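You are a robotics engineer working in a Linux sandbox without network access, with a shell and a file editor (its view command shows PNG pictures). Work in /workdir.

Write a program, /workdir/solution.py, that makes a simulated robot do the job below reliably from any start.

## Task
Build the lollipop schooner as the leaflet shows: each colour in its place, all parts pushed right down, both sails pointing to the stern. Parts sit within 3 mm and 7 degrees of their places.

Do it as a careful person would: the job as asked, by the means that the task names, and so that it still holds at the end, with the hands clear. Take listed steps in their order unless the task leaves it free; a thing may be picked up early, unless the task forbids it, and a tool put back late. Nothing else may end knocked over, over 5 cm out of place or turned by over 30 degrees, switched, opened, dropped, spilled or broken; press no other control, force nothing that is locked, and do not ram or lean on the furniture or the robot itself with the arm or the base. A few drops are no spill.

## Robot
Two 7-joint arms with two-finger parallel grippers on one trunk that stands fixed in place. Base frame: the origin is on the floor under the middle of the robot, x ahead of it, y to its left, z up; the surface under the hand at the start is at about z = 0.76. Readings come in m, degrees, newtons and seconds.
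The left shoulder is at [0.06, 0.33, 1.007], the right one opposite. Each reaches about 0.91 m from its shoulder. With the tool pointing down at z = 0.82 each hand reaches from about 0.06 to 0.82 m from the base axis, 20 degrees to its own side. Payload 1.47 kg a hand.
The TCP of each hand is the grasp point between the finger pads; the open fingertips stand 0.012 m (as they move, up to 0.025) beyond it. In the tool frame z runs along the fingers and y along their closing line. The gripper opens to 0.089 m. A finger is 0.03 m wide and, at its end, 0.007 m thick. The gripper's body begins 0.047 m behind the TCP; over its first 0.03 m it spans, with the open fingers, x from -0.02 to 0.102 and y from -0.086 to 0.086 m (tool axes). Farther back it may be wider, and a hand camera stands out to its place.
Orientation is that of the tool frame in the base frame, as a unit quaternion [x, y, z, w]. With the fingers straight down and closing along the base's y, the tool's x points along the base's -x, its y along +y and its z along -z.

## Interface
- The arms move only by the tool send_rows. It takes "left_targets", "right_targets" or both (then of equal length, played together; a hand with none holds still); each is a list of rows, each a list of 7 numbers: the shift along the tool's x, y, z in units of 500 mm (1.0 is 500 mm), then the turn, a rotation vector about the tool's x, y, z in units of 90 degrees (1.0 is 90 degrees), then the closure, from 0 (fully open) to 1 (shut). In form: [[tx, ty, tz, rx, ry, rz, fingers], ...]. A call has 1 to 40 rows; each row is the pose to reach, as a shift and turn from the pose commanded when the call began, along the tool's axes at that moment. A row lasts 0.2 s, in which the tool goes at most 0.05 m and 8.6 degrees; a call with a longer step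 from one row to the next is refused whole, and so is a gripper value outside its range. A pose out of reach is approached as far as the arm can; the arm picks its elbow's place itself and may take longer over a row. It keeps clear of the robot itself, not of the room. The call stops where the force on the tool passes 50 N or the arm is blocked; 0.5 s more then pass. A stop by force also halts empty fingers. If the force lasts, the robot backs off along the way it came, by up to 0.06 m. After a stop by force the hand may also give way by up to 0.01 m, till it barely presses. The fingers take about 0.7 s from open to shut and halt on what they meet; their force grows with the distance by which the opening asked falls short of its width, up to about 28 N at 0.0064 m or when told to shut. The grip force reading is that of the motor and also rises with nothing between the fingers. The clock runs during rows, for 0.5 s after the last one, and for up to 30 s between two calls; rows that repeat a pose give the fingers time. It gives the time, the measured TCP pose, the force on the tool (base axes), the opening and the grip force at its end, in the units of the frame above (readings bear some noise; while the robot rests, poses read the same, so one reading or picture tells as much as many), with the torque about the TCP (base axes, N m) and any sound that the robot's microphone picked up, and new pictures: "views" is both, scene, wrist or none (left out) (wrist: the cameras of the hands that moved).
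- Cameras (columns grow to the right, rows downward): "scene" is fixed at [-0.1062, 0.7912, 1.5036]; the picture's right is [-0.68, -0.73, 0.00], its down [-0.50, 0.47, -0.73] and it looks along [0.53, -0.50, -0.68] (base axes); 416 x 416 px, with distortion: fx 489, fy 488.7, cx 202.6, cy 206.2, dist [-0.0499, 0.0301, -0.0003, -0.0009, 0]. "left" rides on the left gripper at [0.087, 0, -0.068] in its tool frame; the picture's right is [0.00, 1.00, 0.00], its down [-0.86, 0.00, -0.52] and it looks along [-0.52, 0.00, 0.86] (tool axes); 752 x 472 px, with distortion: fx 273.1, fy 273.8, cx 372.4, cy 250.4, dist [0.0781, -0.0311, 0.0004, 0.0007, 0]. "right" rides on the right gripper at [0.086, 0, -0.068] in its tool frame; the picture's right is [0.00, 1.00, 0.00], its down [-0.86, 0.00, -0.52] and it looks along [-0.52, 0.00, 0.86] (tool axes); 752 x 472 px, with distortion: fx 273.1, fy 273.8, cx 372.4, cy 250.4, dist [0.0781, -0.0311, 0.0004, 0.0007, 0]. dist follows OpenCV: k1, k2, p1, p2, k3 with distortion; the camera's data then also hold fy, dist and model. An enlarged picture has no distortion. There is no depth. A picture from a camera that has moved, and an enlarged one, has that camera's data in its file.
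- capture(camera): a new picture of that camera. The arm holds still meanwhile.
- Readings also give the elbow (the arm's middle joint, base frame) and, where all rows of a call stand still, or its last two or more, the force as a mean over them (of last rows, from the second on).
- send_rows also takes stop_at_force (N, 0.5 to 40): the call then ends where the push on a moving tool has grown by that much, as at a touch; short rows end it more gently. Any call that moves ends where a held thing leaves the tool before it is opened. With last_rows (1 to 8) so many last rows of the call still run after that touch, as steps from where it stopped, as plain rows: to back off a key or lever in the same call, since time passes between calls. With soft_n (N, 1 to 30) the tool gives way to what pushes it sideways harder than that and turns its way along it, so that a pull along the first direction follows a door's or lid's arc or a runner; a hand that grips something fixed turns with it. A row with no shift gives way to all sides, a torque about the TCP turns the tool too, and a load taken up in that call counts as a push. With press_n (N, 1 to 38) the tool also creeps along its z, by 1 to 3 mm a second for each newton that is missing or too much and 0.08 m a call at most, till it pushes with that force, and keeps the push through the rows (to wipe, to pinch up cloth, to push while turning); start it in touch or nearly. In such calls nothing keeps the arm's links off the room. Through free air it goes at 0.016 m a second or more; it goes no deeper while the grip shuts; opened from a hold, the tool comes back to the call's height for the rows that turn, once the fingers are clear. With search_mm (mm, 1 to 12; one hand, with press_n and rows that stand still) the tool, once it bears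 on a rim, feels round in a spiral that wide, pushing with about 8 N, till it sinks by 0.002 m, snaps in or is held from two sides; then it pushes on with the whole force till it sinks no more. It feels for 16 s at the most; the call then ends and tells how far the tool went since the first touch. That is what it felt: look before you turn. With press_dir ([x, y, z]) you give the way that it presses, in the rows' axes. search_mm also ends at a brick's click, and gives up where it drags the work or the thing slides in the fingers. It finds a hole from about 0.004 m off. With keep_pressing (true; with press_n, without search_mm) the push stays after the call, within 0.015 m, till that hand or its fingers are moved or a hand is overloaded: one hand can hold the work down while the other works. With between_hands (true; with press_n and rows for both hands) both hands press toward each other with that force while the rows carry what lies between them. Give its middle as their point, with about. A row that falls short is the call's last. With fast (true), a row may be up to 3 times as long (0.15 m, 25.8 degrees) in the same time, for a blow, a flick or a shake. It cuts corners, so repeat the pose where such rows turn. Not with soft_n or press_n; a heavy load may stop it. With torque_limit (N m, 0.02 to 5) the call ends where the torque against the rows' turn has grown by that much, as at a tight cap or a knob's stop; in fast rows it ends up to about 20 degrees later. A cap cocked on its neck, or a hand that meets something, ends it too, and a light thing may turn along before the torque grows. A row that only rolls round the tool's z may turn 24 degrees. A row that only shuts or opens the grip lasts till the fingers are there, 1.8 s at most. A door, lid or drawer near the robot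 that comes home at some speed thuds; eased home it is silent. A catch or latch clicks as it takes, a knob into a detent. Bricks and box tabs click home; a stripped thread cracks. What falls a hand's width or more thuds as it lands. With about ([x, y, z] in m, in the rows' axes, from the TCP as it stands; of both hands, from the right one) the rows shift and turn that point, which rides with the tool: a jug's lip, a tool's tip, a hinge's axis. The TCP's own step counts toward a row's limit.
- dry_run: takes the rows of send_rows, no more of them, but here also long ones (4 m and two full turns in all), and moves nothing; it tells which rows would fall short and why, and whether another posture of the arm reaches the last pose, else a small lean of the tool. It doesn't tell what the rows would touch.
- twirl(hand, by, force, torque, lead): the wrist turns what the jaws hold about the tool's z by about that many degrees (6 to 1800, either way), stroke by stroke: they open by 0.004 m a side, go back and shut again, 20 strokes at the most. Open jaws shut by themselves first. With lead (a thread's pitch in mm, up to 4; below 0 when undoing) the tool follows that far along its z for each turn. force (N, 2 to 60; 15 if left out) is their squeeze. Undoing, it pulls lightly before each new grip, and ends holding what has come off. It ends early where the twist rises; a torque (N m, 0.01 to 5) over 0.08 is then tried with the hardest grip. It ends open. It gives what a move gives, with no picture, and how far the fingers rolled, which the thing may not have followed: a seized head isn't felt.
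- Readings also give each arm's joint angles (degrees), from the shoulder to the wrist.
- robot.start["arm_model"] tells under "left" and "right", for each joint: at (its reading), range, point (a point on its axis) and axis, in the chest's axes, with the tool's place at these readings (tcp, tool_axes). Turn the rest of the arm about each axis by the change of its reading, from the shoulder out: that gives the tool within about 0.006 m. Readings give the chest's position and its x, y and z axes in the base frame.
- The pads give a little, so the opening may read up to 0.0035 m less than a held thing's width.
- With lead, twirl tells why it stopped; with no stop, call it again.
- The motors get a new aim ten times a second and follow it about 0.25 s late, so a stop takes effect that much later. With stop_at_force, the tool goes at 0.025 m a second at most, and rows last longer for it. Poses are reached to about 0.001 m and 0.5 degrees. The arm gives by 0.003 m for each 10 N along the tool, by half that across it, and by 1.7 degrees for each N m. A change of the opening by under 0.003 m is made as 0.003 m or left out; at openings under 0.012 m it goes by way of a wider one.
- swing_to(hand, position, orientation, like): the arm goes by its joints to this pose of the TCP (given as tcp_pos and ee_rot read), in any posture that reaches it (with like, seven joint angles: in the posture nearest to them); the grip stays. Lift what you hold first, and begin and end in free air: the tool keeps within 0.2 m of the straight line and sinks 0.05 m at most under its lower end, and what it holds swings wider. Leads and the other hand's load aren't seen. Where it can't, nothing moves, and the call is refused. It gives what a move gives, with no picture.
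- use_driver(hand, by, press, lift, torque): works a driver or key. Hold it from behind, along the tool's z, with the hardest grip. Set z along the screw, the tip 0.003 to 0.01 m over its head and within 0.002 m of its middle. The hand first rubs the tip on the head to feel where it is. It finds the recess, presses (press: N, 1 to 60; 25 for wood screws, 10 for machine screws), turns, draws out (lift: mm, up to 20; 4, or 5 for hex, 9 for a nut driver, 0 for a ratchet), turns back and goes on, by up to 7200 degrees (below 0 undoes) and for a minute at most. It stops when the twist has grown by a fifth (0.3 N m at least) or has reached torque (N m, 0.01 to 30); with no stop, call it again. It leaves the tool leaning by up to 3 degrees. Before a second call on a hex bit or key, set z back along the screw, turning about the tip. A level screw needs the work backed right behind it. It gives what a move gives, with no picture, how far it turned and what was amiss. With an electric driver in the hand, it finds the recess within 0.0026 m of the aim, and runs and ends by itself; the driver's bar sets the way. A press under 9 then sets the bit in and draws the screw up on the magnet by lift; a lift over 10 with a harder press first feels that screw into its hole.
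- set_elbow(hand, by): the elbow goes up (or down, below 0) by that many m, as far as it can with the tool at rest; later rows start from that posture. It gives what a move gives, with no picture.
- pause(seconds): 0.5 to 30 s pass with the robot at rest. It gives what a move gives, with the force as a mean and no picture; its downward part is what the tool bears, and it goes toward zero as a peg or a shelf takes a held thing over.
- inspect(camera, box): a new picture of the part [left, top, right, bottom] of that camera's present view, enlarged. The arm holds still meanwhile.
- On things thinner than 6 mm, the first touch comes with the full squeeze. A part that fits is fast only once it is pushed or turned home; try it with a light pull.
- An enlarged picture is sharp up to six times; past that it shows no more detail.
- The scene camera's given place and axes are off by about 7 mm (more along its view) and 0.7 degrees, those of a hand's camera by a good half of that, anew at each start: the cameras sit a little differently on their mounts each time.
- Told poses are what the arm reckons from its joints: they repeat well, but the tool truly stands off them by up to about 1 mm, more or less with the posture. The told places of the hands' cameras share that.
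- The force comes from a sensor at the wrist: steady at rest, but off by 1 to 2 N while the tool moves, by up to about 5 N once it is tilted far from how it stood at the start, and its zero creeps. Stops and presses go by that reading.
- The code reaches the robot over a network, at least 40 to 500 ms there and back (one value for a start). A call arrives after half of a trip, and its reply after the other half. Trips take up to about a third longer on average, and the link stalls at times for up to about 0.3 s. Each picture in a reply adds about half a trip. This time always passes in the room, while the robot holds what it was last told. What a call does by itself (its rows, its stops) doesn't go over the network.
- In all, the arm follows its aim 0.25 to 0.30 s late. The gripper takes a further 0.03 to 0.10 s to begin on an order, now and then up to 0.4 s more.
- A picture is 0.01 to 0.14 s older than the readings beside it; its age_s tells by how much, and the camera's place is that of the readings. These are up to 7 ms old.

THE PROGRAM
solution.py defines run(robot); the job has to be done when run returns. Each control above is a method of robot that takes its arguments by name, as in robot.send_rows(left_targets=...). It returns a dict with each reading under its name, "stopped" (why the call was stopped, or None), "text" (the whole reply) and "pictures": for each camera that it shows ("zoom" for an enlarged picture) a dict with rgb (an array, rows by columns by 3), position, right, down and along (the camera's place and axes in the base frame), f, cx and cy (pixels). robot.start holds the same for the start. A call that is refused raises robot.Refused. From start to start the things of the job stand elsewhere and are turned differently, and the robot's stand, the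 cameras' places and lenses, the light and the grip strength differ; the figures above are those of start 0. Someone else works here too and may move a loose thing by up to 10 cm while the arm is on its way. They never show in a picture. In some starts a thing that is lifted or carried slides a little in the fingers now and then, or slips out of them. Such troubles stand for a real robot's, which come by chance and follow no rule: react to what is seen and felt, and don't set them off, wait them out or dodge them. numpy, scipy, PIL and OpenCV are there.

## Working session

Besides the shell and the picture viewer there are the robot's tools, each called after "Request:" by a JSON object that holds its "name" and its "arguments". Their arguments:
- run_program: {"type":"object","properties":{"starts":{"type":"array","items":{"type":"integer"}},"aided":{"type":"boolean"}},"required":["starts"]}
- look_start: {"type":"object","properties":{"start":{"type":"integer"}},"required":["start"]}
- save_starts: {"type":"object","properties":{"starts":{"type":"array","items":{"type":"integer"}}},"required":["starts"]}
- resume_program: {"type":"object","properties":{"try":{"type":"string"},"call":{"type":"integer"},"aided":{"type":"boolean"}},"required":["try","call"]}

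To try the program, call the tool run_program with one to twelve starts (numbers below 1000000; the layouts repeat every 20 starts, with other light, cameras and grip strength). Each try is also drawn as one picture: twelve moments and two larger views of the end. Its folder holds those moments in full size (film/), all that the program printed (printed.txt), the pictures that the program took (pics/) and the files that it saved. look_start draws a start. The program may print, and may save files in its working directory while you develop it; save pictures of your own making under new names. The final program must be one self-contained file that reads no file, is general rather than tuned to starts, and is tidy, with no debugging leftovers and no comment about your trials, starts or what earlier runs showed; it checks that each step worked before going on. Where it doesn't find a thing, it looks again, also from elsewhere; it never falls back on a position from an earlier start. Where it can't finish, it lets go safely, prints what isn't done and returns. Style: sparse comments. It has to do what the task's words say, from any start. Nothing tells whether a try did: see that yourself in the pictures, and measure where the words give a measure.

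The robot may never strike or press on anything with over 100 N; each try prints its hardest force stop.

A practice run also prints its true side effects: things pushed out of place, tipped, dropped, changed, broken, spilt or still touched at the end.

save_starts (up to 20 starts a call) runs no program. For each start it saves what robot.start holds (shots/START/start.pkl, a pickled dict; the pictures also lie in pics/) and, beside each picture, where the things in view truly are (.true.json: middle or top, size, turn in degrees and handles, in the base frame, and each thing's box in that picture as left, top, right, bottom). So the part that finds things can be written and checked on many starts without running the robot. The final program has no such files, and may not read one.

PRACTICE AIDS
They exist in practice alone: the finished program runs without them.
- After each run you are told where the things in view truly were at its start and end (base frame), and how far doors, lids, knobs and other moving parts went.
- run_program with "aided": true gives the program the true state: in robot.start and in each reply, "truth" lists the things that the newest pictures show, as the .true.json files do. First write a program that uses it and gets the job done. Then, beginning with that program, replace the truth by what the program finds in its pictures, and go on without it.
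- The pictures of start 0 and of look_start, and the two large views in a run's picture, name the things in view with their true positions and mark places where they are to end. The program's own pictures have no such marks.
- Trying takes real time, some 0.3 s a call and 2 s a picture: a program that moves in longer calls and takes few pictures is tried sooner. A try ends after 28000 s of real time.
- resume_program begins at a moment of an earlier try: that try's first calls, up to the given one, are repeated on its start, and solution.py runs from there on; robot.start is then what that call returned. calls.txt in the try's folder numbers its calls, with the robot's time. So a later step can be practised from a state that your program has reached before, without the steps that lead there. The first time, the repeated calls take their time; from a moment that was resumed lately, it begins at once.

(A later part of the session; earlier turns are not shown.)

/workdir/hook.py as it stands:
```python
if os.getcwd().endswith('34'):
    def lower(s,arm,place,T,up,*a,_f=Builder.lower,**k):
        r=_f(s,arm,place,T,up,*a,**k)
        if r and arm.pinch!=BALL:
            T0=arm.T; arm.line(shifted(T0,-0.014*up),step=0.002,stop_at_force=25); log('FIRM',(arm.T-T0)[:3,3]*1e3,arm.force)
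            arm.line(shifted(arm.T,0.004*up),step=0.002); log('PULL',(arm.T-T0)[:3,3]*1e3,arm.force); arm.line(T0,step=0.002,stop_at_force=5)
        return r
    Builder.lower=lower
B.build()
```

```bash
cd /workdir; cat src/zdev.py src/a_math.py src/b_kin.py; sed -n 278,290p src/j_job.py
```

```text
import pickle, time, traceback, sys, os
np.set_printoptions(precision=1,suppress=True,linewidth=200)
LOGF=open('log.txt','w',buffering=1); DEV=dict(n=0,t=0,depth=0,truth=[],fit=0,t0=time.time(),B=None,cpu=0)
os.makedirs('ov',exist_ok=True)
def log(*a): print(f"{DEV['n']:4d} {DEV['t']:5.0f} "+'  '*DEV['depth']+' '.join(map(str,a)),file=LOGF)
NAMES={'boat hull':'hull','red rudder':'rudder','white cabin':'cabin','small lifebuoy':'lifebuoy'}
class Spy:
    def __init__(s,r): s.r=r; s.start=r.start; s.Refused=r.Refused
    def __getattr__(s,k):
        def f(**kw):
            DEV['n']+=1
            try: r=getattr(s.r,k)(**kw)
            except s.r.Refused as e: log('REFUSED',k,str(e)[:200]); raise
            DEV['t']=r.get('time',DEV['t'])
            if r.get('truth') and r.get('pictures'): DEV['truth']=r['truth']
            if r.get('stopped') or 'press_n' in kw: log('STOP',k,str(r.get('stopped'))[:150],{a:b for a,b in kw.items() if 'targets' not in a and a not in('like','position','orientation')})
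            for l in r.get('text','').split('\n'):
                if any(w in l.lower() for w in ('click','thud','sound','heard','crack')): log('SOUND',l[:150])
            return r
        return f
def terr(t):
    c=[u for u in DEV['truth'] if NAMES.get(u['name'],u['name'])==t.kind]
    if not c: return ''
    u=min(c,key=lambda u:norm(t.middle-u['centre']))
    return f"err{(t.middle-u['centre'])*1e3} tilt {angle(t.T[:3,2],Z):.0f}/{u['tilt']}"
def overlay(view,things,scene):
    im=np.clip(view.rgb,0,255).astype('uint8')
    for t in things:
        P,n,c,_=outline(t,view,scene,2000)
        if len(P):
            for u in np.round(view.project(apply(t.T,P))[0]).astype(int): im[u[1]-1:u[1]+1,u[0]-1:u[0]+1]=(0,255,0)
    return im
_fit=fit
def fit(priors,views,scene,*a,**k):
    before={t:t.T for t in priors}; _fit(priors,views,scene,*a,**k)
    who=sys._getframe(1).f_code.co_name
    if who=='refit': who=sys._getframe(2).f_code.co_name
    if who=='best': return
    DEV['fit']+=1
    for t in priors:
        d=t.middle-apply(before[t],t.shape.middle)
        log(f"fit{DEV['fit']} {who} {t.kind} sup {t.support:.2f}/{t.lines} moved{d*1e3} {gap(before[t],t.T)[1]:.1f}deg sw{t.swell*1e3:.2f} {terr(t)}")
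    if who!='look_over':
        sc=list(priors)+[t for t in scene if t not in priors]
        ims=[cv2.resize(overlay(v,list(priors),sc),(752,472)) for v in views[:12]]
        ims+=[0*ims[0]]*(len(ims)%2*(len(ims)>1))
        cv2.imwrite(f"ov/{DEV['fit']:03d}_{who}.jpg",np.vstack([np.hstack(ims[i:i+2]) for i in range(0,len(ims),2)])[...,::-1])
def brief(a):
    if isinstance(a,Thing): return a.kind
    if isinstance(a,Arm): return a.side
    if isinstance(a,Place): return a.name
    if isinstance(a,Choice): return f"{a.arm.side} cost {a.cost:.1f} w{a.width*1e3:.0f} tilts {[round(angle(T[:3,2],-Z)) for T in a.poses]} at{a.tool[:3,3]*1e3}"
    if isinstance(a,(bool,np.bool_,str)) or a is None: return str(a)
    if isinstance(a,(float,int)): return f'{a:.3g}'
    if isinstance(a,tuple): return ' '.join(map(brief,a))
    if isinstance(a,np.ndarray) and a.shape==(3,): return str(a*1e3)
    return ''
def dump():
    B=DEV['B']; th=[t for t in B.room.things if t.kind in SHAPES]
    pickle.dump(dict(things=[(t.kind,t.T) for t in th],inside=B.room.inside,front=B.room.front,mounted={p.name:th.index(t) for p,t in B.mounted.items()},
        missing=[(t.kind,t.T) for t in B.missing],arms=[dict(q=a.q,T=a.T,width=a.width,closure=a.closure,pinch=a.pinch,grip=a.grip,mount=a.mount,balance=a.balance,load=th.index(a.load) if a.load else None) for a in B.arms]),open(f"state{DEV['n']}.pkl",'wb'))
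def restore(B,f):
    S=pickle.load(open(f,'rb')); B.room.things=th=[Thing(*t) for t in S['things']]; B.room.inside,B.room.front=S['inside'],S['front']
    B.hull=th[0]; B.boards=th[1:3]; B.mounted={p:th[S['mounted'][p.name]] for p in PLACES if p.name in S['mounted']}; B.missing=[Thing(*t) for t in S['missing']]
    for a,d in zip(B.arms,S['arms']): a.__dict__.update(d); a.load=None if d['load'] is None else th[d['load']]
def trace(cls,name):
    f=getattr(cls,name,None)
    if f is None: return
    def g(s,*a,**k):
        if cls is not Arm: DEV['B']=s
        log('>',name,brief(s) if cls is Arm else '',brief(a)); DEV['depth']+=1; c=time.process_time()
        try: r=f(s,*a,**k)
        except Trouble as e:
            if not hasattr(e,'logged'): log('TROUBLE',e); e.logged=1; dump()
            raise
        finally: DEV['depth']-=1
        x=''
        if name=='close_on': x=f"width {a[0].width*1e3:.1f}"
        if name=='lower': x=f"left {(a[0].T-a[2])[:3,3]*1e3} F{a[0].force} w{a[0].width*1e3:.1f}"
        if name=='verify': dump()
        if name=='verify' and a[-1] in s.mounted: e=s.error(a[-1],s.mounted[a[-1]]); x=f"high {e[0]*1e3:.1f} aside {e[1]*1e3} {e[2]:.1f}deg"
        if x or r is not None or time.process_time()-c>8: log('<',name,brief(r),x,f'cpu {time.process_time()-c:.0f}')
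        return r
    setattr(cls,name,g)
for n_ in 'survey look_over find_again locate plan pick close_on pass_on insert lower let_go verify see_load recover set_down drag free adjust check_all'.split(): trace(Builder,n_)
trace(Arm,'park')
def run(robot):
    try:
        B=Builder(Spy(robot))
        if os.path.exists('/workdir/hook.py'): exec(open('/workdir/hook.py').read(),globals(),dict(B=B,robot=robot))
        else: B.build()
    except BaseException: log(traceback.format_exc()); print(traceback.format_exc()[-600:])
    log('END real',round(time.time()-DEV['t0']),'cpu',round(time.process_time()))
    print('calls',DEV['n'],'time',round(DEV['t']),'real',round(time.time()-DEV['t0']),'cpu',round(time.process_time()))
import collections
import functools
import itertools

import cv2
import numpy as np
from scipy.linalg import block_diag
from scipy.sparse.csgraph import dijkstra
from scipy.spatial import ConvexHull
from scipy.spatial.transform import Rotation

MM = 0.001
X, Y, Z = np.eye(3)
inv, norm = np.linalg.inv, np.linalg.norm
RNG = np.random.default_rng(0)


class Trouble(Exception):
    pass


# ---------------------------------------------------------------- poses

def unit(v):
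    v = np.asarray(v, float)
    return v / np.maximum(norm(v, axis=-1, keepdims=True), 1e-12)


def pose(p=(0, 0, 0), R=None):
    T = np.eye(4)
    T[:3, 3] = p
    if R is not None:
        T[:3, :3] = R
    return T


def turn(axis, degrees):
    return pose(R=Rotation.from_rotvec(unit(axis) * np.radians(degrees)).as_matrix())


def twist(v):
    return pose(v[:3], cv2.Rodrigues(np.array(v[3:6], float))[0])


def apply(T, points):
    """The points under a pose, or under each of a stack of poses."""
    shift = T[:3, 3] if T.ndim == 2 else T[:, None, :3, 3]
    return np.asarray(points, float) @ T[..., :3, :3].swapaxes(-1, -2) + shift


def shifted(T, d):
    return pose(T[:3, 3] + d, T[:3, :3])


def moved(poses, shifts):
    poses = poses.copy()
    poses[..., :3, 3] += shifts
    return poses


def backed(T, distance):
    return shifted(T, -distance * T[:3, 2])


def frame(p, z, y):
    z = unit(z)
    y = unit(y - z * np.dot(y, z))
    return pose(p, np.column_stack([np.cross(y, z), y, z]))


def rotvec(R):
    return Rotation.from_matrix(R).as_rotvec()


def angle(a, b):
    return np.degrees(np.arccos(np.clip((unit(a) * unit(b)).sum(-1), -1, 1)))


def gap(A, B):
    """Distance (m) and turn (degrees) between two poses."""
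    return norm(A[:3, 3] - B[:3, 3]), np.degrees(norm(rotvec(A[:3, :3].T @ B[:3, :3])))


def blend(A, B, t):
    w = rotvec(A[:3, :3].T @ B[:3, :3])
    return pose(A[:3, 3] + t * (B[:3, 3] - A[:3, 3]), A[:3, :3] @ Rotation.from_rotvec(w * t).as_matrix())


def heading(v):
    return np.degrees(np.arctan2(v[1], v[0]))


def level(degrees, rise=0):
    a, b = np.radians([degrees, rise])
    return np.array([np.cos(a) * np.cos(b), np.sin(a) * np.cos(b), np.sin(b)])


def aligning(a, b):
    """The smallest turn that takes direction a to direction b."""
    axis = np.cross(a, b)
    if norm(axis) < 1e-9:
        axis = np.cross(a, [0.6, 0.64, 0.48])
    return turn(axis, angle(a, b))


def about(point, T):
    return pose(point) @ T @ pose(-np.asarray(point))


def box(xs, ys, zs):
    return list(itertools.product(xs, ys, zs))


def round_about(points, margin):
    return (np.reshape(points, (-1, 1, 3)) + np.array(box(*[(-margin, margin)] * 3))).reshape(-1, 3)


# ---------------------------------------------------------------- arm kinematics

def spins(axis, a):
    """Rotation matrices about the y (1) or z (2) axis."""
    R = np.zeros(a.shape + (3, 3))
    i, j = (axis + 1) % 3, (axis + 2) % 3
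    R[..., axis, axis] = 1
    R[..., i, i] = R[..., j, j] = np.cos(a)
    R[..., j, i] = np.sin(a)
    R[..., i, j] = -R[..., j, i]
    return R


def wrap(a):
    return (a + np.pi) % (2 * np.pi) - np.pi


class Chain:
    """A seven-joint arm whose axes alternate between z and y when all joints are at zero."""

    def __init__(self, model, chest):
        self.at = np.radians(model['at'])
        self.lo, self.hi = np.radians(model['range']).T
        self.points = apply(chest, model['point'])
        self.axes = unit(np.array(model['axis']) @ chest[:3, :3].T)
        self.tool = chest @ pose(model['tcp'], Rotation.from_matrix(np.array(model['tool_axes']).T).as_matrix())
        self.skews = [np.cross(np.eye(3), a) for a in self.axes]
        T, points, axes = (a[0] for a in self.forward(np.zeros(7)))
        self.signs = np.sign(axes.sum(1))
        self.shoulder, self.rest = points[1], T[:3, :3]
        self.upper, self.lower, self.hand = points[3] - points[1], points[5] - points[3], T[:3, 3] - points[5]

    def forward(self, q):
        """Tool poses, joint points and joint axes for postures q (n, 7)."""
        q = np.atleast_2d(q) - self.at
        R, t = np.broadcast_to(np.eye(3), (len(q), 3, 3)), np.zeros((len(q), 3))
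        points, axes = np.empty((len(q), 7, 3)), np.empty((len(q), 7, 3))
        for i, K in enumerate(self.skews):
            points[:, i], axes[:, i] = R @ self.points[i] + t, R @ self.axes[i]
            R = R @ (np.eye(3) + np.sin(q[:, i, None, None]) * K + (1 - np.cos(q[:, i, None, None])) * (K @ K))
            t = points[:, i] - R @ self.points[i]
        T = np.zeros((len(q), 4, 4))
        T[:, :3, :3], T[:, :3, 3], T[:, 3, 3] = R @ self.tool[:3, :3], R @ self.tool[:3, 3] + t, 1
        return T, points, axes

    def track(self, targets, q, steps=12):
        """Postures near q that reach the targets, and whether they do."""
        q = np.array(q, float)
        for k in range(steps + 1):
            T, points, axes = self.forward(q)
            D = targets[:, :3, :3] @ T[:, :3, :3].transpose(0, 2, 1)
            e = np.hstack([targets[:, :3, 3] - T[:, :3, 3], 0.3 * Rotation.from_matrix(D).as_rotvec()])
            size = norm(e, axis=1)
            if k == steps or size.max() < 1e-4:
                return q, size < 1e-3
            J = np.concatenate([np.cross(axes, T[:, None, :3, 3] - points), 0.3 * axes], 2)
            e *= np.minimum(1, 0.15 / np.maximum(size, 1e-9))[:, None]
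            A = J.transpose(0, 2, 1) @ J + 2e-4 * np.eye(6)
            q = np.clip(q + (J @ np.linalg.solve(A, e[..., None]))[..., 0], self.lo, self.hi)

    def postures(self, T, step=5):
        """The postures that reach T, sampled over the last joint, with their strain, easiest first."""
        q7 = np.radians(np.arange(-170, 170.1, step))
        R6 = T[:3, :3] @ self.rest.T @ spins(2, -q7)
        w = T[:3, 3] - R6 @ self.hand - self.shoulder
        a, b = norm(self.upper), norm(self.lower)
        bend = ((w * w).sum(1) - a * a - b * b) / (2 * a * b)
        ok = np.abs(bend) < 1
        q7, R6, w, bend = q7[ok], R6[ok], w[ok], np.arccos(bend[ok])
        q4 = bend + np.arctan2(self.upper[0], self.upper[2]) - np.arctan2(self.lower[0], self.lower[2])
        R4, n = spins(1, q4), unit(w)
        v = self.upper + R4 @ self.lower
        base = spins(2, np.arctan2(n[:, 1], n[:, 0])) @ spins(1, np.arccos(n[:, 2]) - np.arctan2(v[:, 0], v[:, 2]))
        a5, a6 = (base @ R4)[:, :, 2], R6[:, :, 1]
        C = (a5 * n).sum(1) * (a6 * n).sum(1)
        A, B = (a5 * a6).sum(1) - C, (np.cross(n, a5) * a6).sum(1)
        c = -C / np.maximum(np.hypot(A, B), 1e-9)
        k = np.tile(np.flatnonzero(np.abs(c) < 1), 2)
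        if not len(k):
            return np.zeros((0, 7)), np.zeros(0)
        swivel = wrap(np.arctan2(B, A)[k] + np.repeat([1, -1], len(k) // 2) * np.arccos(c[k]))
        R3 = Rotation.from_rotvec(n[k] * swivel[:, None]).as_matrix() @ base[k]
        W = (R3 @ R4[k]).transpose(0, 2, 1) @ R6[k]
        q = np.column_stack([np.arctan2(R3[:, 1, 2], R3[:, 0, 2]), np.arccos(np.clip(R3[:, 2, 2], -1, 1)),
                             np.arctan2(R3[:, 2, 1], -R3[:, 2, 0]), q4[k], np.arctan2(-W[:, 0, 1], W[:, 1, 1]),
                             np.arctan2(-W[:, 2, 0], W[:, 2, 2]), q7[k]])
        other = np.column_stack([wrap(q[:, 0] + np.pi), -q[:, 1], wrap(q[:, 2] + np.pi), q[:, 3:]])
        q, swivel = np.vstack([q, other]) * self.signs, np.tile(swivel, 2)
        strain = self.strain(q) + (swivel / 0.9) ** 2
        order = np.argsort(strain)
        order = order[strain[order] < 8]
        return q[order], strain[order]

    def strain(self, q):
        room = np.degrees(np.minimum(q - self.lo, self.hi - q))
        room[:, [3, 5]] = np.minimum(room[:, [3, 5]], np.degrees(q[:, [3, 5]]) - [28, 5])
        cost = (np.maximum(0, 1 - room / 35) ** 2).sum(1) * 3 + 0.15 * (q[:, 2] ** 2 + 0.3 * q[:, 4] ** 2)
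        return np.where(room.min(1) < 8, np.inf, cost)
            if arm.shut(width):
                arm.hold(part)
                arm.pinch = width
                return True
            arm.open(max(before, arm.width + 4 * MM))
        arm.line(backed(T, STANDOFF), step=0.01)
        return False

    def look_again(self, arm, part):
        """Checks from close by that the part still lies as it did; gives the small correction."""
        before = part.T
        fit({part: spread([1.2, 1.2, 0.6], 2.5)}, [arm.picture(whereabouts(part, 0.02))], self.room.things, (4, 2.5, 1.5))
        if part.lines > 15 and (not plain(part) or norm(part.middle - apply(before, part.shape.middle)) > 4 * MM):
```

```bash
cd /workdir; cat src/i_plan.py
```

```text
# ---------------------------------------------------------------- choosing how to hold a part

# Closing direction; width, middle and reach of the faces gripped, and spacing of the pinches (mm); a cost.
PATCHES = {
    'rudder': [(Y, 14, (-6, 0, 8), 19, 3, 0), (Y, 6, (-29, 0, -24), 14, 3, 0.6),
               (X, 38, (-6, 0, 8), 8, 2, 0.3), (X, 24, (-29, 0, -30), 8, 2, 0)],
    'cabin': [(Y, 42, (0, 0, 24), 27, 4, 0), (X, 54, (0, 0, 24), 21, 4, 0.3)],
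    'lifebuoy': [(level(a), 40, (0, 0, 6), 5, 3, 0) for a in range(0, 90, 15)] + [(Z, 12, (15, 0, 6), 6, 4, 1.5)],
    'mast': [(Y, 10, (0, 0, 97), 52, 6, 0), (Y, 16, (0, 0, 22), 22, 5, 0)],
    'lollipop': [(level(90, rise), 26, (0, 0, 0), 3, 3, rise / 40 - 1.5) for rise in (0, 25, 50)] + [(Y, 4, (0, 0, -39), 25, 3, 0.3)],
    'sail': [(Y, 3.4, (-40, 0, 42), 42, 6, 0), (Y, 18, (0, 0, 25), 25, 5, 0.3), (Z, 50, (0, 0, 25), 9, 3, 1.5)],
    'pennant': [(level(a), 14, (0, 0, 10), 10, 3, abs(a - 90) / 100) for a in (60, 90, 120)]
    + [(Y, 2, (-23, 0, 10), 16, 3, 0.8), (Z, 21, (0, 0, 10.5), 7, 3, 1)]}
GAPE, STANDOFF = 10 * MM, 0.055

Pinches = collections.namedtuple('Pinches', 'tools widths costs families')
Choice = collections.namedtuple('Choice', 'cost arm width tool poses')


def symmetries(kind):
    """The turns that leave the part looking the same."""
    count = 24 if SHAPES[kind].round else {'cabin': 2, 'lifebuoy': 4}.get(kind, 1)
    turns = [turn(Z, 360 * k / count) for k in range(count)]
    return np.array(turns + [T @ about(SHAPES[kind].middle, turn(X, 180)) for T in turns if kind == 'lifebuoy'])


def nearest_like(kind, goal, T):
    """The pose that is as good as `goal` and turned least from T."""
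    if SHAPES[kind].round:
        return frame(goal[:3, 3], goal[:3, 2], T[:3, 1])
    return min(goal @ symmetries(kind), key=lambda G: gap(G, T)[1])


@functools.cache
def pinches_of(kind):
    """Tool poses, in the part's frame, at which the pads get a good hold on it."""
    def plane(half, spacing):
        count = int(half / spacing)
        return spacing * MM * np.mgrid[-count:count + 1, 0:1, -count:count + 1].reshape(3, -1).T

    shape, rows = SHAPES[kind], []
    surface = np.vstack([shape.skin[:, :3], shape.cloud])
    margin = 1.5 * MM
    for number, (closing, width, middle, reach, spacing, cost) in enumerate(PATCHES[kind.split()[-1]]):
        base, width = frame(np.array(middle) * MM, X if closing[2] else -Z, closing), width * MM
        patch, spots = plane(reach, max(1, spacing - 3)), plane(1.2 * reach + 15, spacing) + MM * Z
        patch = patch[np.max([shape.distance(apply(base, patch + s * Y * width / 2), 0.01) for s in (-1, 1)], 0) < 0.35 * MM]
        proud = apply(inv(base), surface)
        proud = proud[np.abs(np.abs(proud[:, 1]) - width / 2 - 0.0117) < 0.011] * [1, 0, 1]
        proud = proud[thin_out(proud, 1.5 * MM)]
        for degrees in range(0, 181 if shape.round and not closing[2] else 360, 15):
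            R = turn(Y, degrees)
            inner, outer = (points @ R[:3, :3] - spots[:, None] for points in (patch, proud))
            clash = ((np.abs(outer[..., 0]) < 0.0155 + margin) & (outer[..., 2] < margin)).any(1)
            covered = (np.abs(inner[..., 0]) < 0.0138) & (np.abs(inner[..., 2] + 0.0195) < 0.018) & ~clash[:, None]
            for k in np.flatnonzero(covered.any(1)):
                points = inner[k, covered[k]]
                size, (x, _, z), contact = norm(points.std(0)) / MM, points.mean(0), apply(base, patch[covered[k]].mean(0))
                if size > 2.1 and z > -0.022 and (abs(x) < 0.005 or (abs(x) < 0.011 and z > -0.009)):
                    price = cost + 7 / size ** 2 + 15 * abs(x) - 1.5 * MM / z + 8 * norm(contact[:2])
                    rows += [(base @ R @ pose(spots[k] - tip_reach(width) * Z) @ turn(Z, flip), width, price,
                              (number, degrees, flip, contact[2] // 0.025)) for flip in (0, 180)]
    tools, widths, costs, families = map(np.array, zip(*rows))
    return Pinches(tools, widths, costs, np.unique(families, axis=0, return_inverse=True)[1].ravel())


def pinch_of(arm):
    return Pinches(inv(arm.grip)[None], np.array([arm.pinch]), np.zeros(1), np.zeros(1, int))


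def fingertips(width):
    return np.array(box((-0.0155, 0.0155), (-width / 2 - 0.007, width / 2 + 0.007), (tip_reach(width),)))


class Site:
    """A pose at which a hand is to take or leave a part, and what each pinch would cost there.

    The part comes or goes over a vertical stretch `lift`. It may be let go up to `slack` too high.
    """

    def __init__(self, arms, part, T, pinches, lift, slack=None, margin=2 * MM):
        self.arms, self.room, self.pinches, self.lift, self.margin = arms, arms[0].room, pinches, lift, margin
        self.gape = 5 * margin
        self.things = [t for t in self.room.things if t is not part]
        self.part, self.leaving = Thing(part.kind, T), slack is not None
        self.poses = poses = T @ symmetries(part.kind) @ pinches.tools[:, None]
        tilt = angle(poses[..., :3, 2], -Z)
        cost = np.where(tilt < 100, (tilt / 65) ** 2, np.inf)
        relief = Relief(self.room, self.things, T[:3, 3], 0.26)
        for width in np.unique(pinches.widths):
            k = np.isfinite(cost) & (pinches.widths == width)[:, None]
            tips = np.vstack([fingertips(width), fingertips(width + self.gape)])
            short = np.maximum(0, 0.9 * margin - relief.height_over(apply(poses[k], tips)).min(1))
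            cost[k] += np.where(short > (slack or 1.5 * MM), np.inf, 60 * short)
            poses[k] = moved(poses[k], short[:, None] * Z)
        k = np.isfinite(cost)
        keys = np.round(poses[k][:, :3, :3] * 20 + 0.123).reshape(-1, 9) @ 41.0 ** np.arange(9)
        self.rough, self.attitude = cost, np.full(cost.shape, -1)
        _, firsts, self.attitude[k] = np.unique(keys, return_index=True, return_inverse=True)
        self.strain = np.array([[0.4 * arm.chain.postures(P, 10)[1].min(initial=np.inf) for P in poses[k][firsts]] + [np.inf]
                                for arm in arms])
        self.tried = np.zeros(self.strain.shape, bool)
        self.extra = np.full(cost.shape, np.nan)
        self.doubt = np.zeros((pinches.families.max() + 1, cost.shape[1]))

    def costs(self):
        return self.rough + self.strain[:, self.attitude] + np.where(np.isnan(self.extra), self.doubt[self.pinches.families], self.extra)

    def crowding(self, poses, width):
        """What it costs that the hand comes near other things, shut and lifting or open and backing off."""
        shut, wide = hand_shape(round(width, 4)), hand_shape(round(width + self.gape, 4))
        stages = [(wide, -share * STANDOFF * poses[:, :3, 2], 1 + 3 * share) for share in (0, 0.35, 0.7, 1)]
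        stages += [(shut, share * self.lift * Z, 1 + share) for share in (0, 0.3, 0.6, 1)]
        room = np.full(len(poses), 0.008)
        for shape, shifts, need in stages:
            k = room >= self.margin
            P = moved(poses, shifts)[k]
            room[k] = np.minimum(room[k], self.room.clearance(shape, P, self.things, 0.008 * need) / need + 0.5 * MM)
        k = room >= self.margin
        room[k] *= clearance(wide, poses[k], [self.part], 0.002) > 0.0005
        return np.where(room >= self.margin, 0.003 / np.maximum(room, self.margin) - 0.375, np.inf)

    def check(self, a, i, j):
        """The true costs of arms a with pinches i in their symmetric forms j."""
        new, attitudes = np.isnan(self.extra[i, j]), self.attitude[i, j]
        for width in np.unique(self.pinches.widths[i[new]]):
            k = new & (self.pinches.widths[i] == width)
            self.extra[i[k], j[k]] = extra = self.crowding(self.poses[i[k], j[k]], width)
            np.add.at(self.doubt, (self.pinches.families[i[k]], j[k]), np.where(np.isinf(extra), 0.1, 0.15))
        for k in np.flatnonzero(np.isfinite(self.extra[i, j])):
            key = a[k], attitudes[k]
            if not self.tried[key]:
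                self.tried[key] = True
                self.strain[key] = 0.4 * self.approach(self.arms[a[k]], self.poses[i[k], j[k]])[1]
        return self.rough[i, j] + self.strain[a, attitudes] + self.extra[i, j]

    def approach(self, arm, T, near=None):
        """A posture from which the arm can do its straight moves round the tool pose T, and its cost."""
        stops = [backed(T, STANDOFF), T, shifted(T, self.lift * Z)]
        first, *others = stops[::-1] if self.leaving else stops
        return arm.posture(first, self.things, others, near)

    def widest(self, arm):
        """How much the hand can open where it stands."""
        gapes = [g for g in (GAPE, 0.7 * GAPE) if clearance(arm.hand(width=arm.pinch + g).shape, arm.T[None], self.things)[0] > MM]
        return max(gapes, default=self.gape)

    def handy(self, arm):
        """For the one pinch that the arm has: the best posture to begin from."""
        j = np.flatnonzero(np.isfinite(self.costs()[0, 0]))
        costs = self.check(0 * j, 0 * j, j)
        options = [(cost, *self.approach(arm, self.poses[0, k], arm.q)) for cost, k in zip(costs, j) if np.isfinite(cost)]
        return min(options, key=lambda o: o[0] + 0.3 * o[2], default=(0, None))[1]


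def choose(pinches, sites, wanted=25, rounds=30):
    """Ways to serve all the sites with one pinch, cheapest first."""
    arms, found = sites[0].arms, []
    spent = np.zeros((len(arms), len(pinches.costs)))
    for turn_ in range(rounds):
        costs = [site.costs() for site in sites]
        total = spent + pinches.costs + sum(c.min(2) for c in costs) - RNG.gumbel(0, 0.2, spent.shape)
        order = np.argsort(total, axis=None)[:40 + 6 * turn_]
        a, i = np.unravel_index(order[np.isfinite(total.flat[order])], total.shape)
        if not len(i) or (len(found) >= wanted and turn_ > 2):
            break
        variants = [c[a, i].argmin(1) for c in costs]
        total = pinches.costs[i] + sum(site.check(a, i, j) for site, j in zip(sites, variants))
        for k in np.flatnonzero(np.isfinite(total)):
            spent[a[k], pinches.families == pinches.families[i[k]]] += 0.3
            spent[a[k], i[k]] = np.inf
            found.append(Choice(total[k], arms[a[k]], pinches.widths[i[k]], pinches.tools[i[k]],
                                [site.poses[i[k], j[k]] for site, j in zip(sites, variants)]))
    return sorted(found, key=lambda choice: choice.cost)


def varied(choices):
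    """The choices in order of cost, but with like ones put off."""
    counts, ranked = collections.Counter(), []
    for c in choices:
        key = (c.arm.side, c.width, *np.round(c.tool[:3, 2] * 2), *np.round(apply(c.tool, 0.024 * Z) / 0.008))
        ranked.append((c.cost + 1.5 * counts[key], c))
        counts[key] += 1
    return [c for _, c in sorted(ranked, key=lambda o: o[0])]


def reachable(choice, sites):
    return all(site.approach(choice.arm, T)[0] is not None for site, T in zip(sites, choice.poses))


def handover_room(tools, width, held, held_width):
    """How near the taking hand, at each of the tool poses, comes to the giving one."""
    wide, giver = hand_shape(round(width + GAPE, 4)), Thing('hand', held, hand_shape(round(held_width, 4)))
    opened = [Thing('hand', backed(held, d), hand_shape(round(held_width + GAPE, 4))) for d in (0, 0.02)]
    room = clearance(wide, tools, [giver], 0.008)
    for shape, shift, things in ((hand_shape(round(width, 4)), 0, opened), (wide, 0.02, [giver]), (wide, STANDOFF, [giver])):
        k = room > 0
        room[k] = np.minimum(room[k], clearance(shape, moved(tools[k], -shift * tools[k, :3, 2]), things, 0.008))
    return room


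class Handover(Site):
    """The other hand as a site: it holds the part with tool pose `held`. Poses are in the part's frame."""

    def __init__(self, target, giver, held, held_width):
        self.arms, self.pinches, self.held, self.held_width = target.arms, target.pinches, held, held_width
        self.poses = symmetries(target.part.kind) @ self.pinches.tools[:, None]
        apart = angle(self.poses[..., :3, 2], held[:3, 2])
        self.rough = np.where(apart > 55, (apart / 100 - 1) ** 2, np.inf)
        self.strain = np.array([[np.inf if arm is giver else 0] for arm in self.arms])
        self.attitude, self.tried = np.zeros(apart.shape, int), np.ones(self.strain.shape, bool)
        self.extra, self.doubt = np.full(apart.shape, np.nan), np.zeros(target.doubt.shape)

    def crowding(self, poses, width):
        room = handover_room(poses, width, self.held, self.held_width)
        return np.where(room > 2.8 * MM, 0.006 / np.maximum(room, MM) - 0.75, np.inf)


def handovers(target, giver, part, held, held_width):
    """Yields choices for the other hand that serve the target, with the postures in which the hands meet."""
    for choice in choose(target.pinches, [target, Handover(target, giver, held, held_width)], 8, 14)[:8]:
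        if postures := reachable(choice, [target]) and meeting(giver, part, held, choice.poses[1]):
            yield choice, postures


def meeting(giver, part, held, tool):
    """Postures in which one arm holds the part out and the other stands ready to take it."""
    taker, room = giver.other, giver.room
    things = [t for t in room.things if t is not part]
    a, b = held[:3, 2], tool[:3, 2]
    middle = frame((held[:3, 3] + tool[:3, 3]) / 2, a + b - 0.05 * (held[:3, 0] + tool[:3, 0]), a - b)
    across = unit(taker.chain.shoulder - giver.chain.shoulder)
    options = []
    for _ in range(150):
        spot = np.array([max(room.front + RNG.uniform(0.09, 0.2), 0.36), RNG.uniform(-0.2, 0.3), room.table + RNG.uniform(0.12, 0.33)])
        T = frame(spot, -Z, across) @ twist(np.r_[0, 0, 0, RNG.normal(0, [0.3, 0.4, 0.5])]) @ inv(middle)
        cost = sum(arm.chain.postures(T @ G, 10)[1].min(initial=np.inf) for arm, G in ((giver, held), (taker, tool)))
        options.append((cost + 8 * spot[2], T))
    for cost, T in sorted((o for o in options if np.isfinite(o[0])), key=lambda o: o[0])[:25]:
        stops = [[T @ G, backed(T @ G, STANDOFF)] for G in (held, tool)]
        if min(room.clearance(hand_shape(0.04), np.concatenate(stops), things, 0.03).min(),
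               room.clearance(part.shape, T[None], things, 0.03)[0]) < 0.025:
            continue
        give = giver.posture(stops[0][0], things, stops[0][1:], giver.q)[0]
        if give is not None:
            take = taker.posture(stops[1][1], things + giver.body(give)[:-1], stops[1][:1], taker.q)[0]
            if take is not None:
                return give, take
    return None


def free_space(room, part, poses):
    """For each pose of the lying part, in what share of the ways it could slide without meeting anything."""
    others = [t for t in room.things if t is not part]
    free, total = np.ones((8, len(poses)), bool), 0
    for distance in (4, 9, 15, 23):
        slid = np.array([moved(poses, MM * (distance * level(a) + 3 * Z)) for a in range(0, 360, 45)])[free]
        on_table = apply(slid, [part.shape.middle])[:, 0, 0] > room.front
        free[free] = (room.clearance(part.shape, slid, others, MM) > 0) & on_table
        total = total + free.mean(0) / 4
    return total


def resting_places(room, part):
    """Poses in which the part could lie on a free, flat spot, the best first."""
    model, centre = Model(part.kind), np.array([room.front + 0.2, part.middle[1] / 2 + 0.05, 0])
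    poses = np.array([pose(centre + RNG.uniform(-1, 1, 3) * [0.15, 0.45, 0]) @ turn(Z, RNG.uniform(0, 360))
                      @ aligning(down, -Z) @ pose(-model.centre) for down in RNG.choice(model.rests, 1500)])
    relief, points = Relief(room, room.things, centre, 0.6), apply(poses, model.rim)
    poses = moved(poses, -relief.height_over(points).min(1)[:, None] * Z)
    ground = -relief.height_over(round_about(points, 0.008).reshape(len(poses), -1, 3) * [1, 1, 0])
    flat = (np.ptp(ground, axis=1) < MM) & (ground[:, 0] < room.table + 0.012) & (points[..., 0].min(1) > room.front + 0.04)
    poses = poses[flat & (room.depth(points).max(1) < -0.04)][:120]
    merit = free_space(room, part, poses)
    poses, merit = poses[merit > 0.7], merit[merit > 0.7]
    return poses[np.argsort(norm(poses[:, :2, 3] - part.middle[:2], axis=1) - 4 * merit - 0.5 * poses[:, 2, 2])]


def ways_to_drag(arms, part):
    """Yields an arm, its posture, a pose of its shut fingers on top of the part and a shift into the open."""
    room, hand = arms[0].room, hand_shape(0)
    others, skin = [t for t in room.things if t is not part], apply(part.T, part.shape.skin[:, :3])
    top = skin[(skin[:, 2] - 0.15 * norm((skin - apply(part.T, Model(part.kind).centre))[:, :2], axis=1)).argmax()]
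    tools = np.array([frame(top, -Z, level(a)) @ turn(X, lean) @ pose([x, 0.007 * np.sign(lean), -tip_reach(0)])
                      for lean in (0, 25, -25) for x in (0, 0.01, -0.01) for a in range(0, 360, 20)])
    shifts = np.array([d * level(a) for d in (0.012, 0.02, 0.032) for a in range(0, 360, 20)])
    here = np.tile(part.T, (len(shifts), 1, 1))
    clear = np.all([room.clearance(part.shape, moved(here, s * shifts + 3 * MM * Z), others, MM) > 0 for s in (0.3, 0.6, 1)], 0)
    clear &= part.middle[0] + shifts[:, 0] > room.front + 0.015
    merit = free_space(room, part, moved(here, shifts)) - 3 * norm(shifts, axis=1) + RNG.normal(0, 0.02, len(shifts))
    for shift in shifts[clear][np.argsort(-merit[clear])][:10]:
        gaps = np.min([room.clearance(hand, moved(tools, d), others, 0.006) for d in (0 * Z, shift / 2, shift, 0.025 * Z, 0.05 * Z)], 0)
        for T in tools[np.argsort(-gaps, kind='stable')[:(gaps > 1.5 * MM).sum()]][:40]:
            options = [(*arm.posture(shifted(T, 0.05 * Z), others, [T, shifted(T, shift)], arm.q), arm) for arm in arms]
            q, _, arm = min(options, key=lambda o: o[1])
            if q is not None:
                yield arm, q, T, shift
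```

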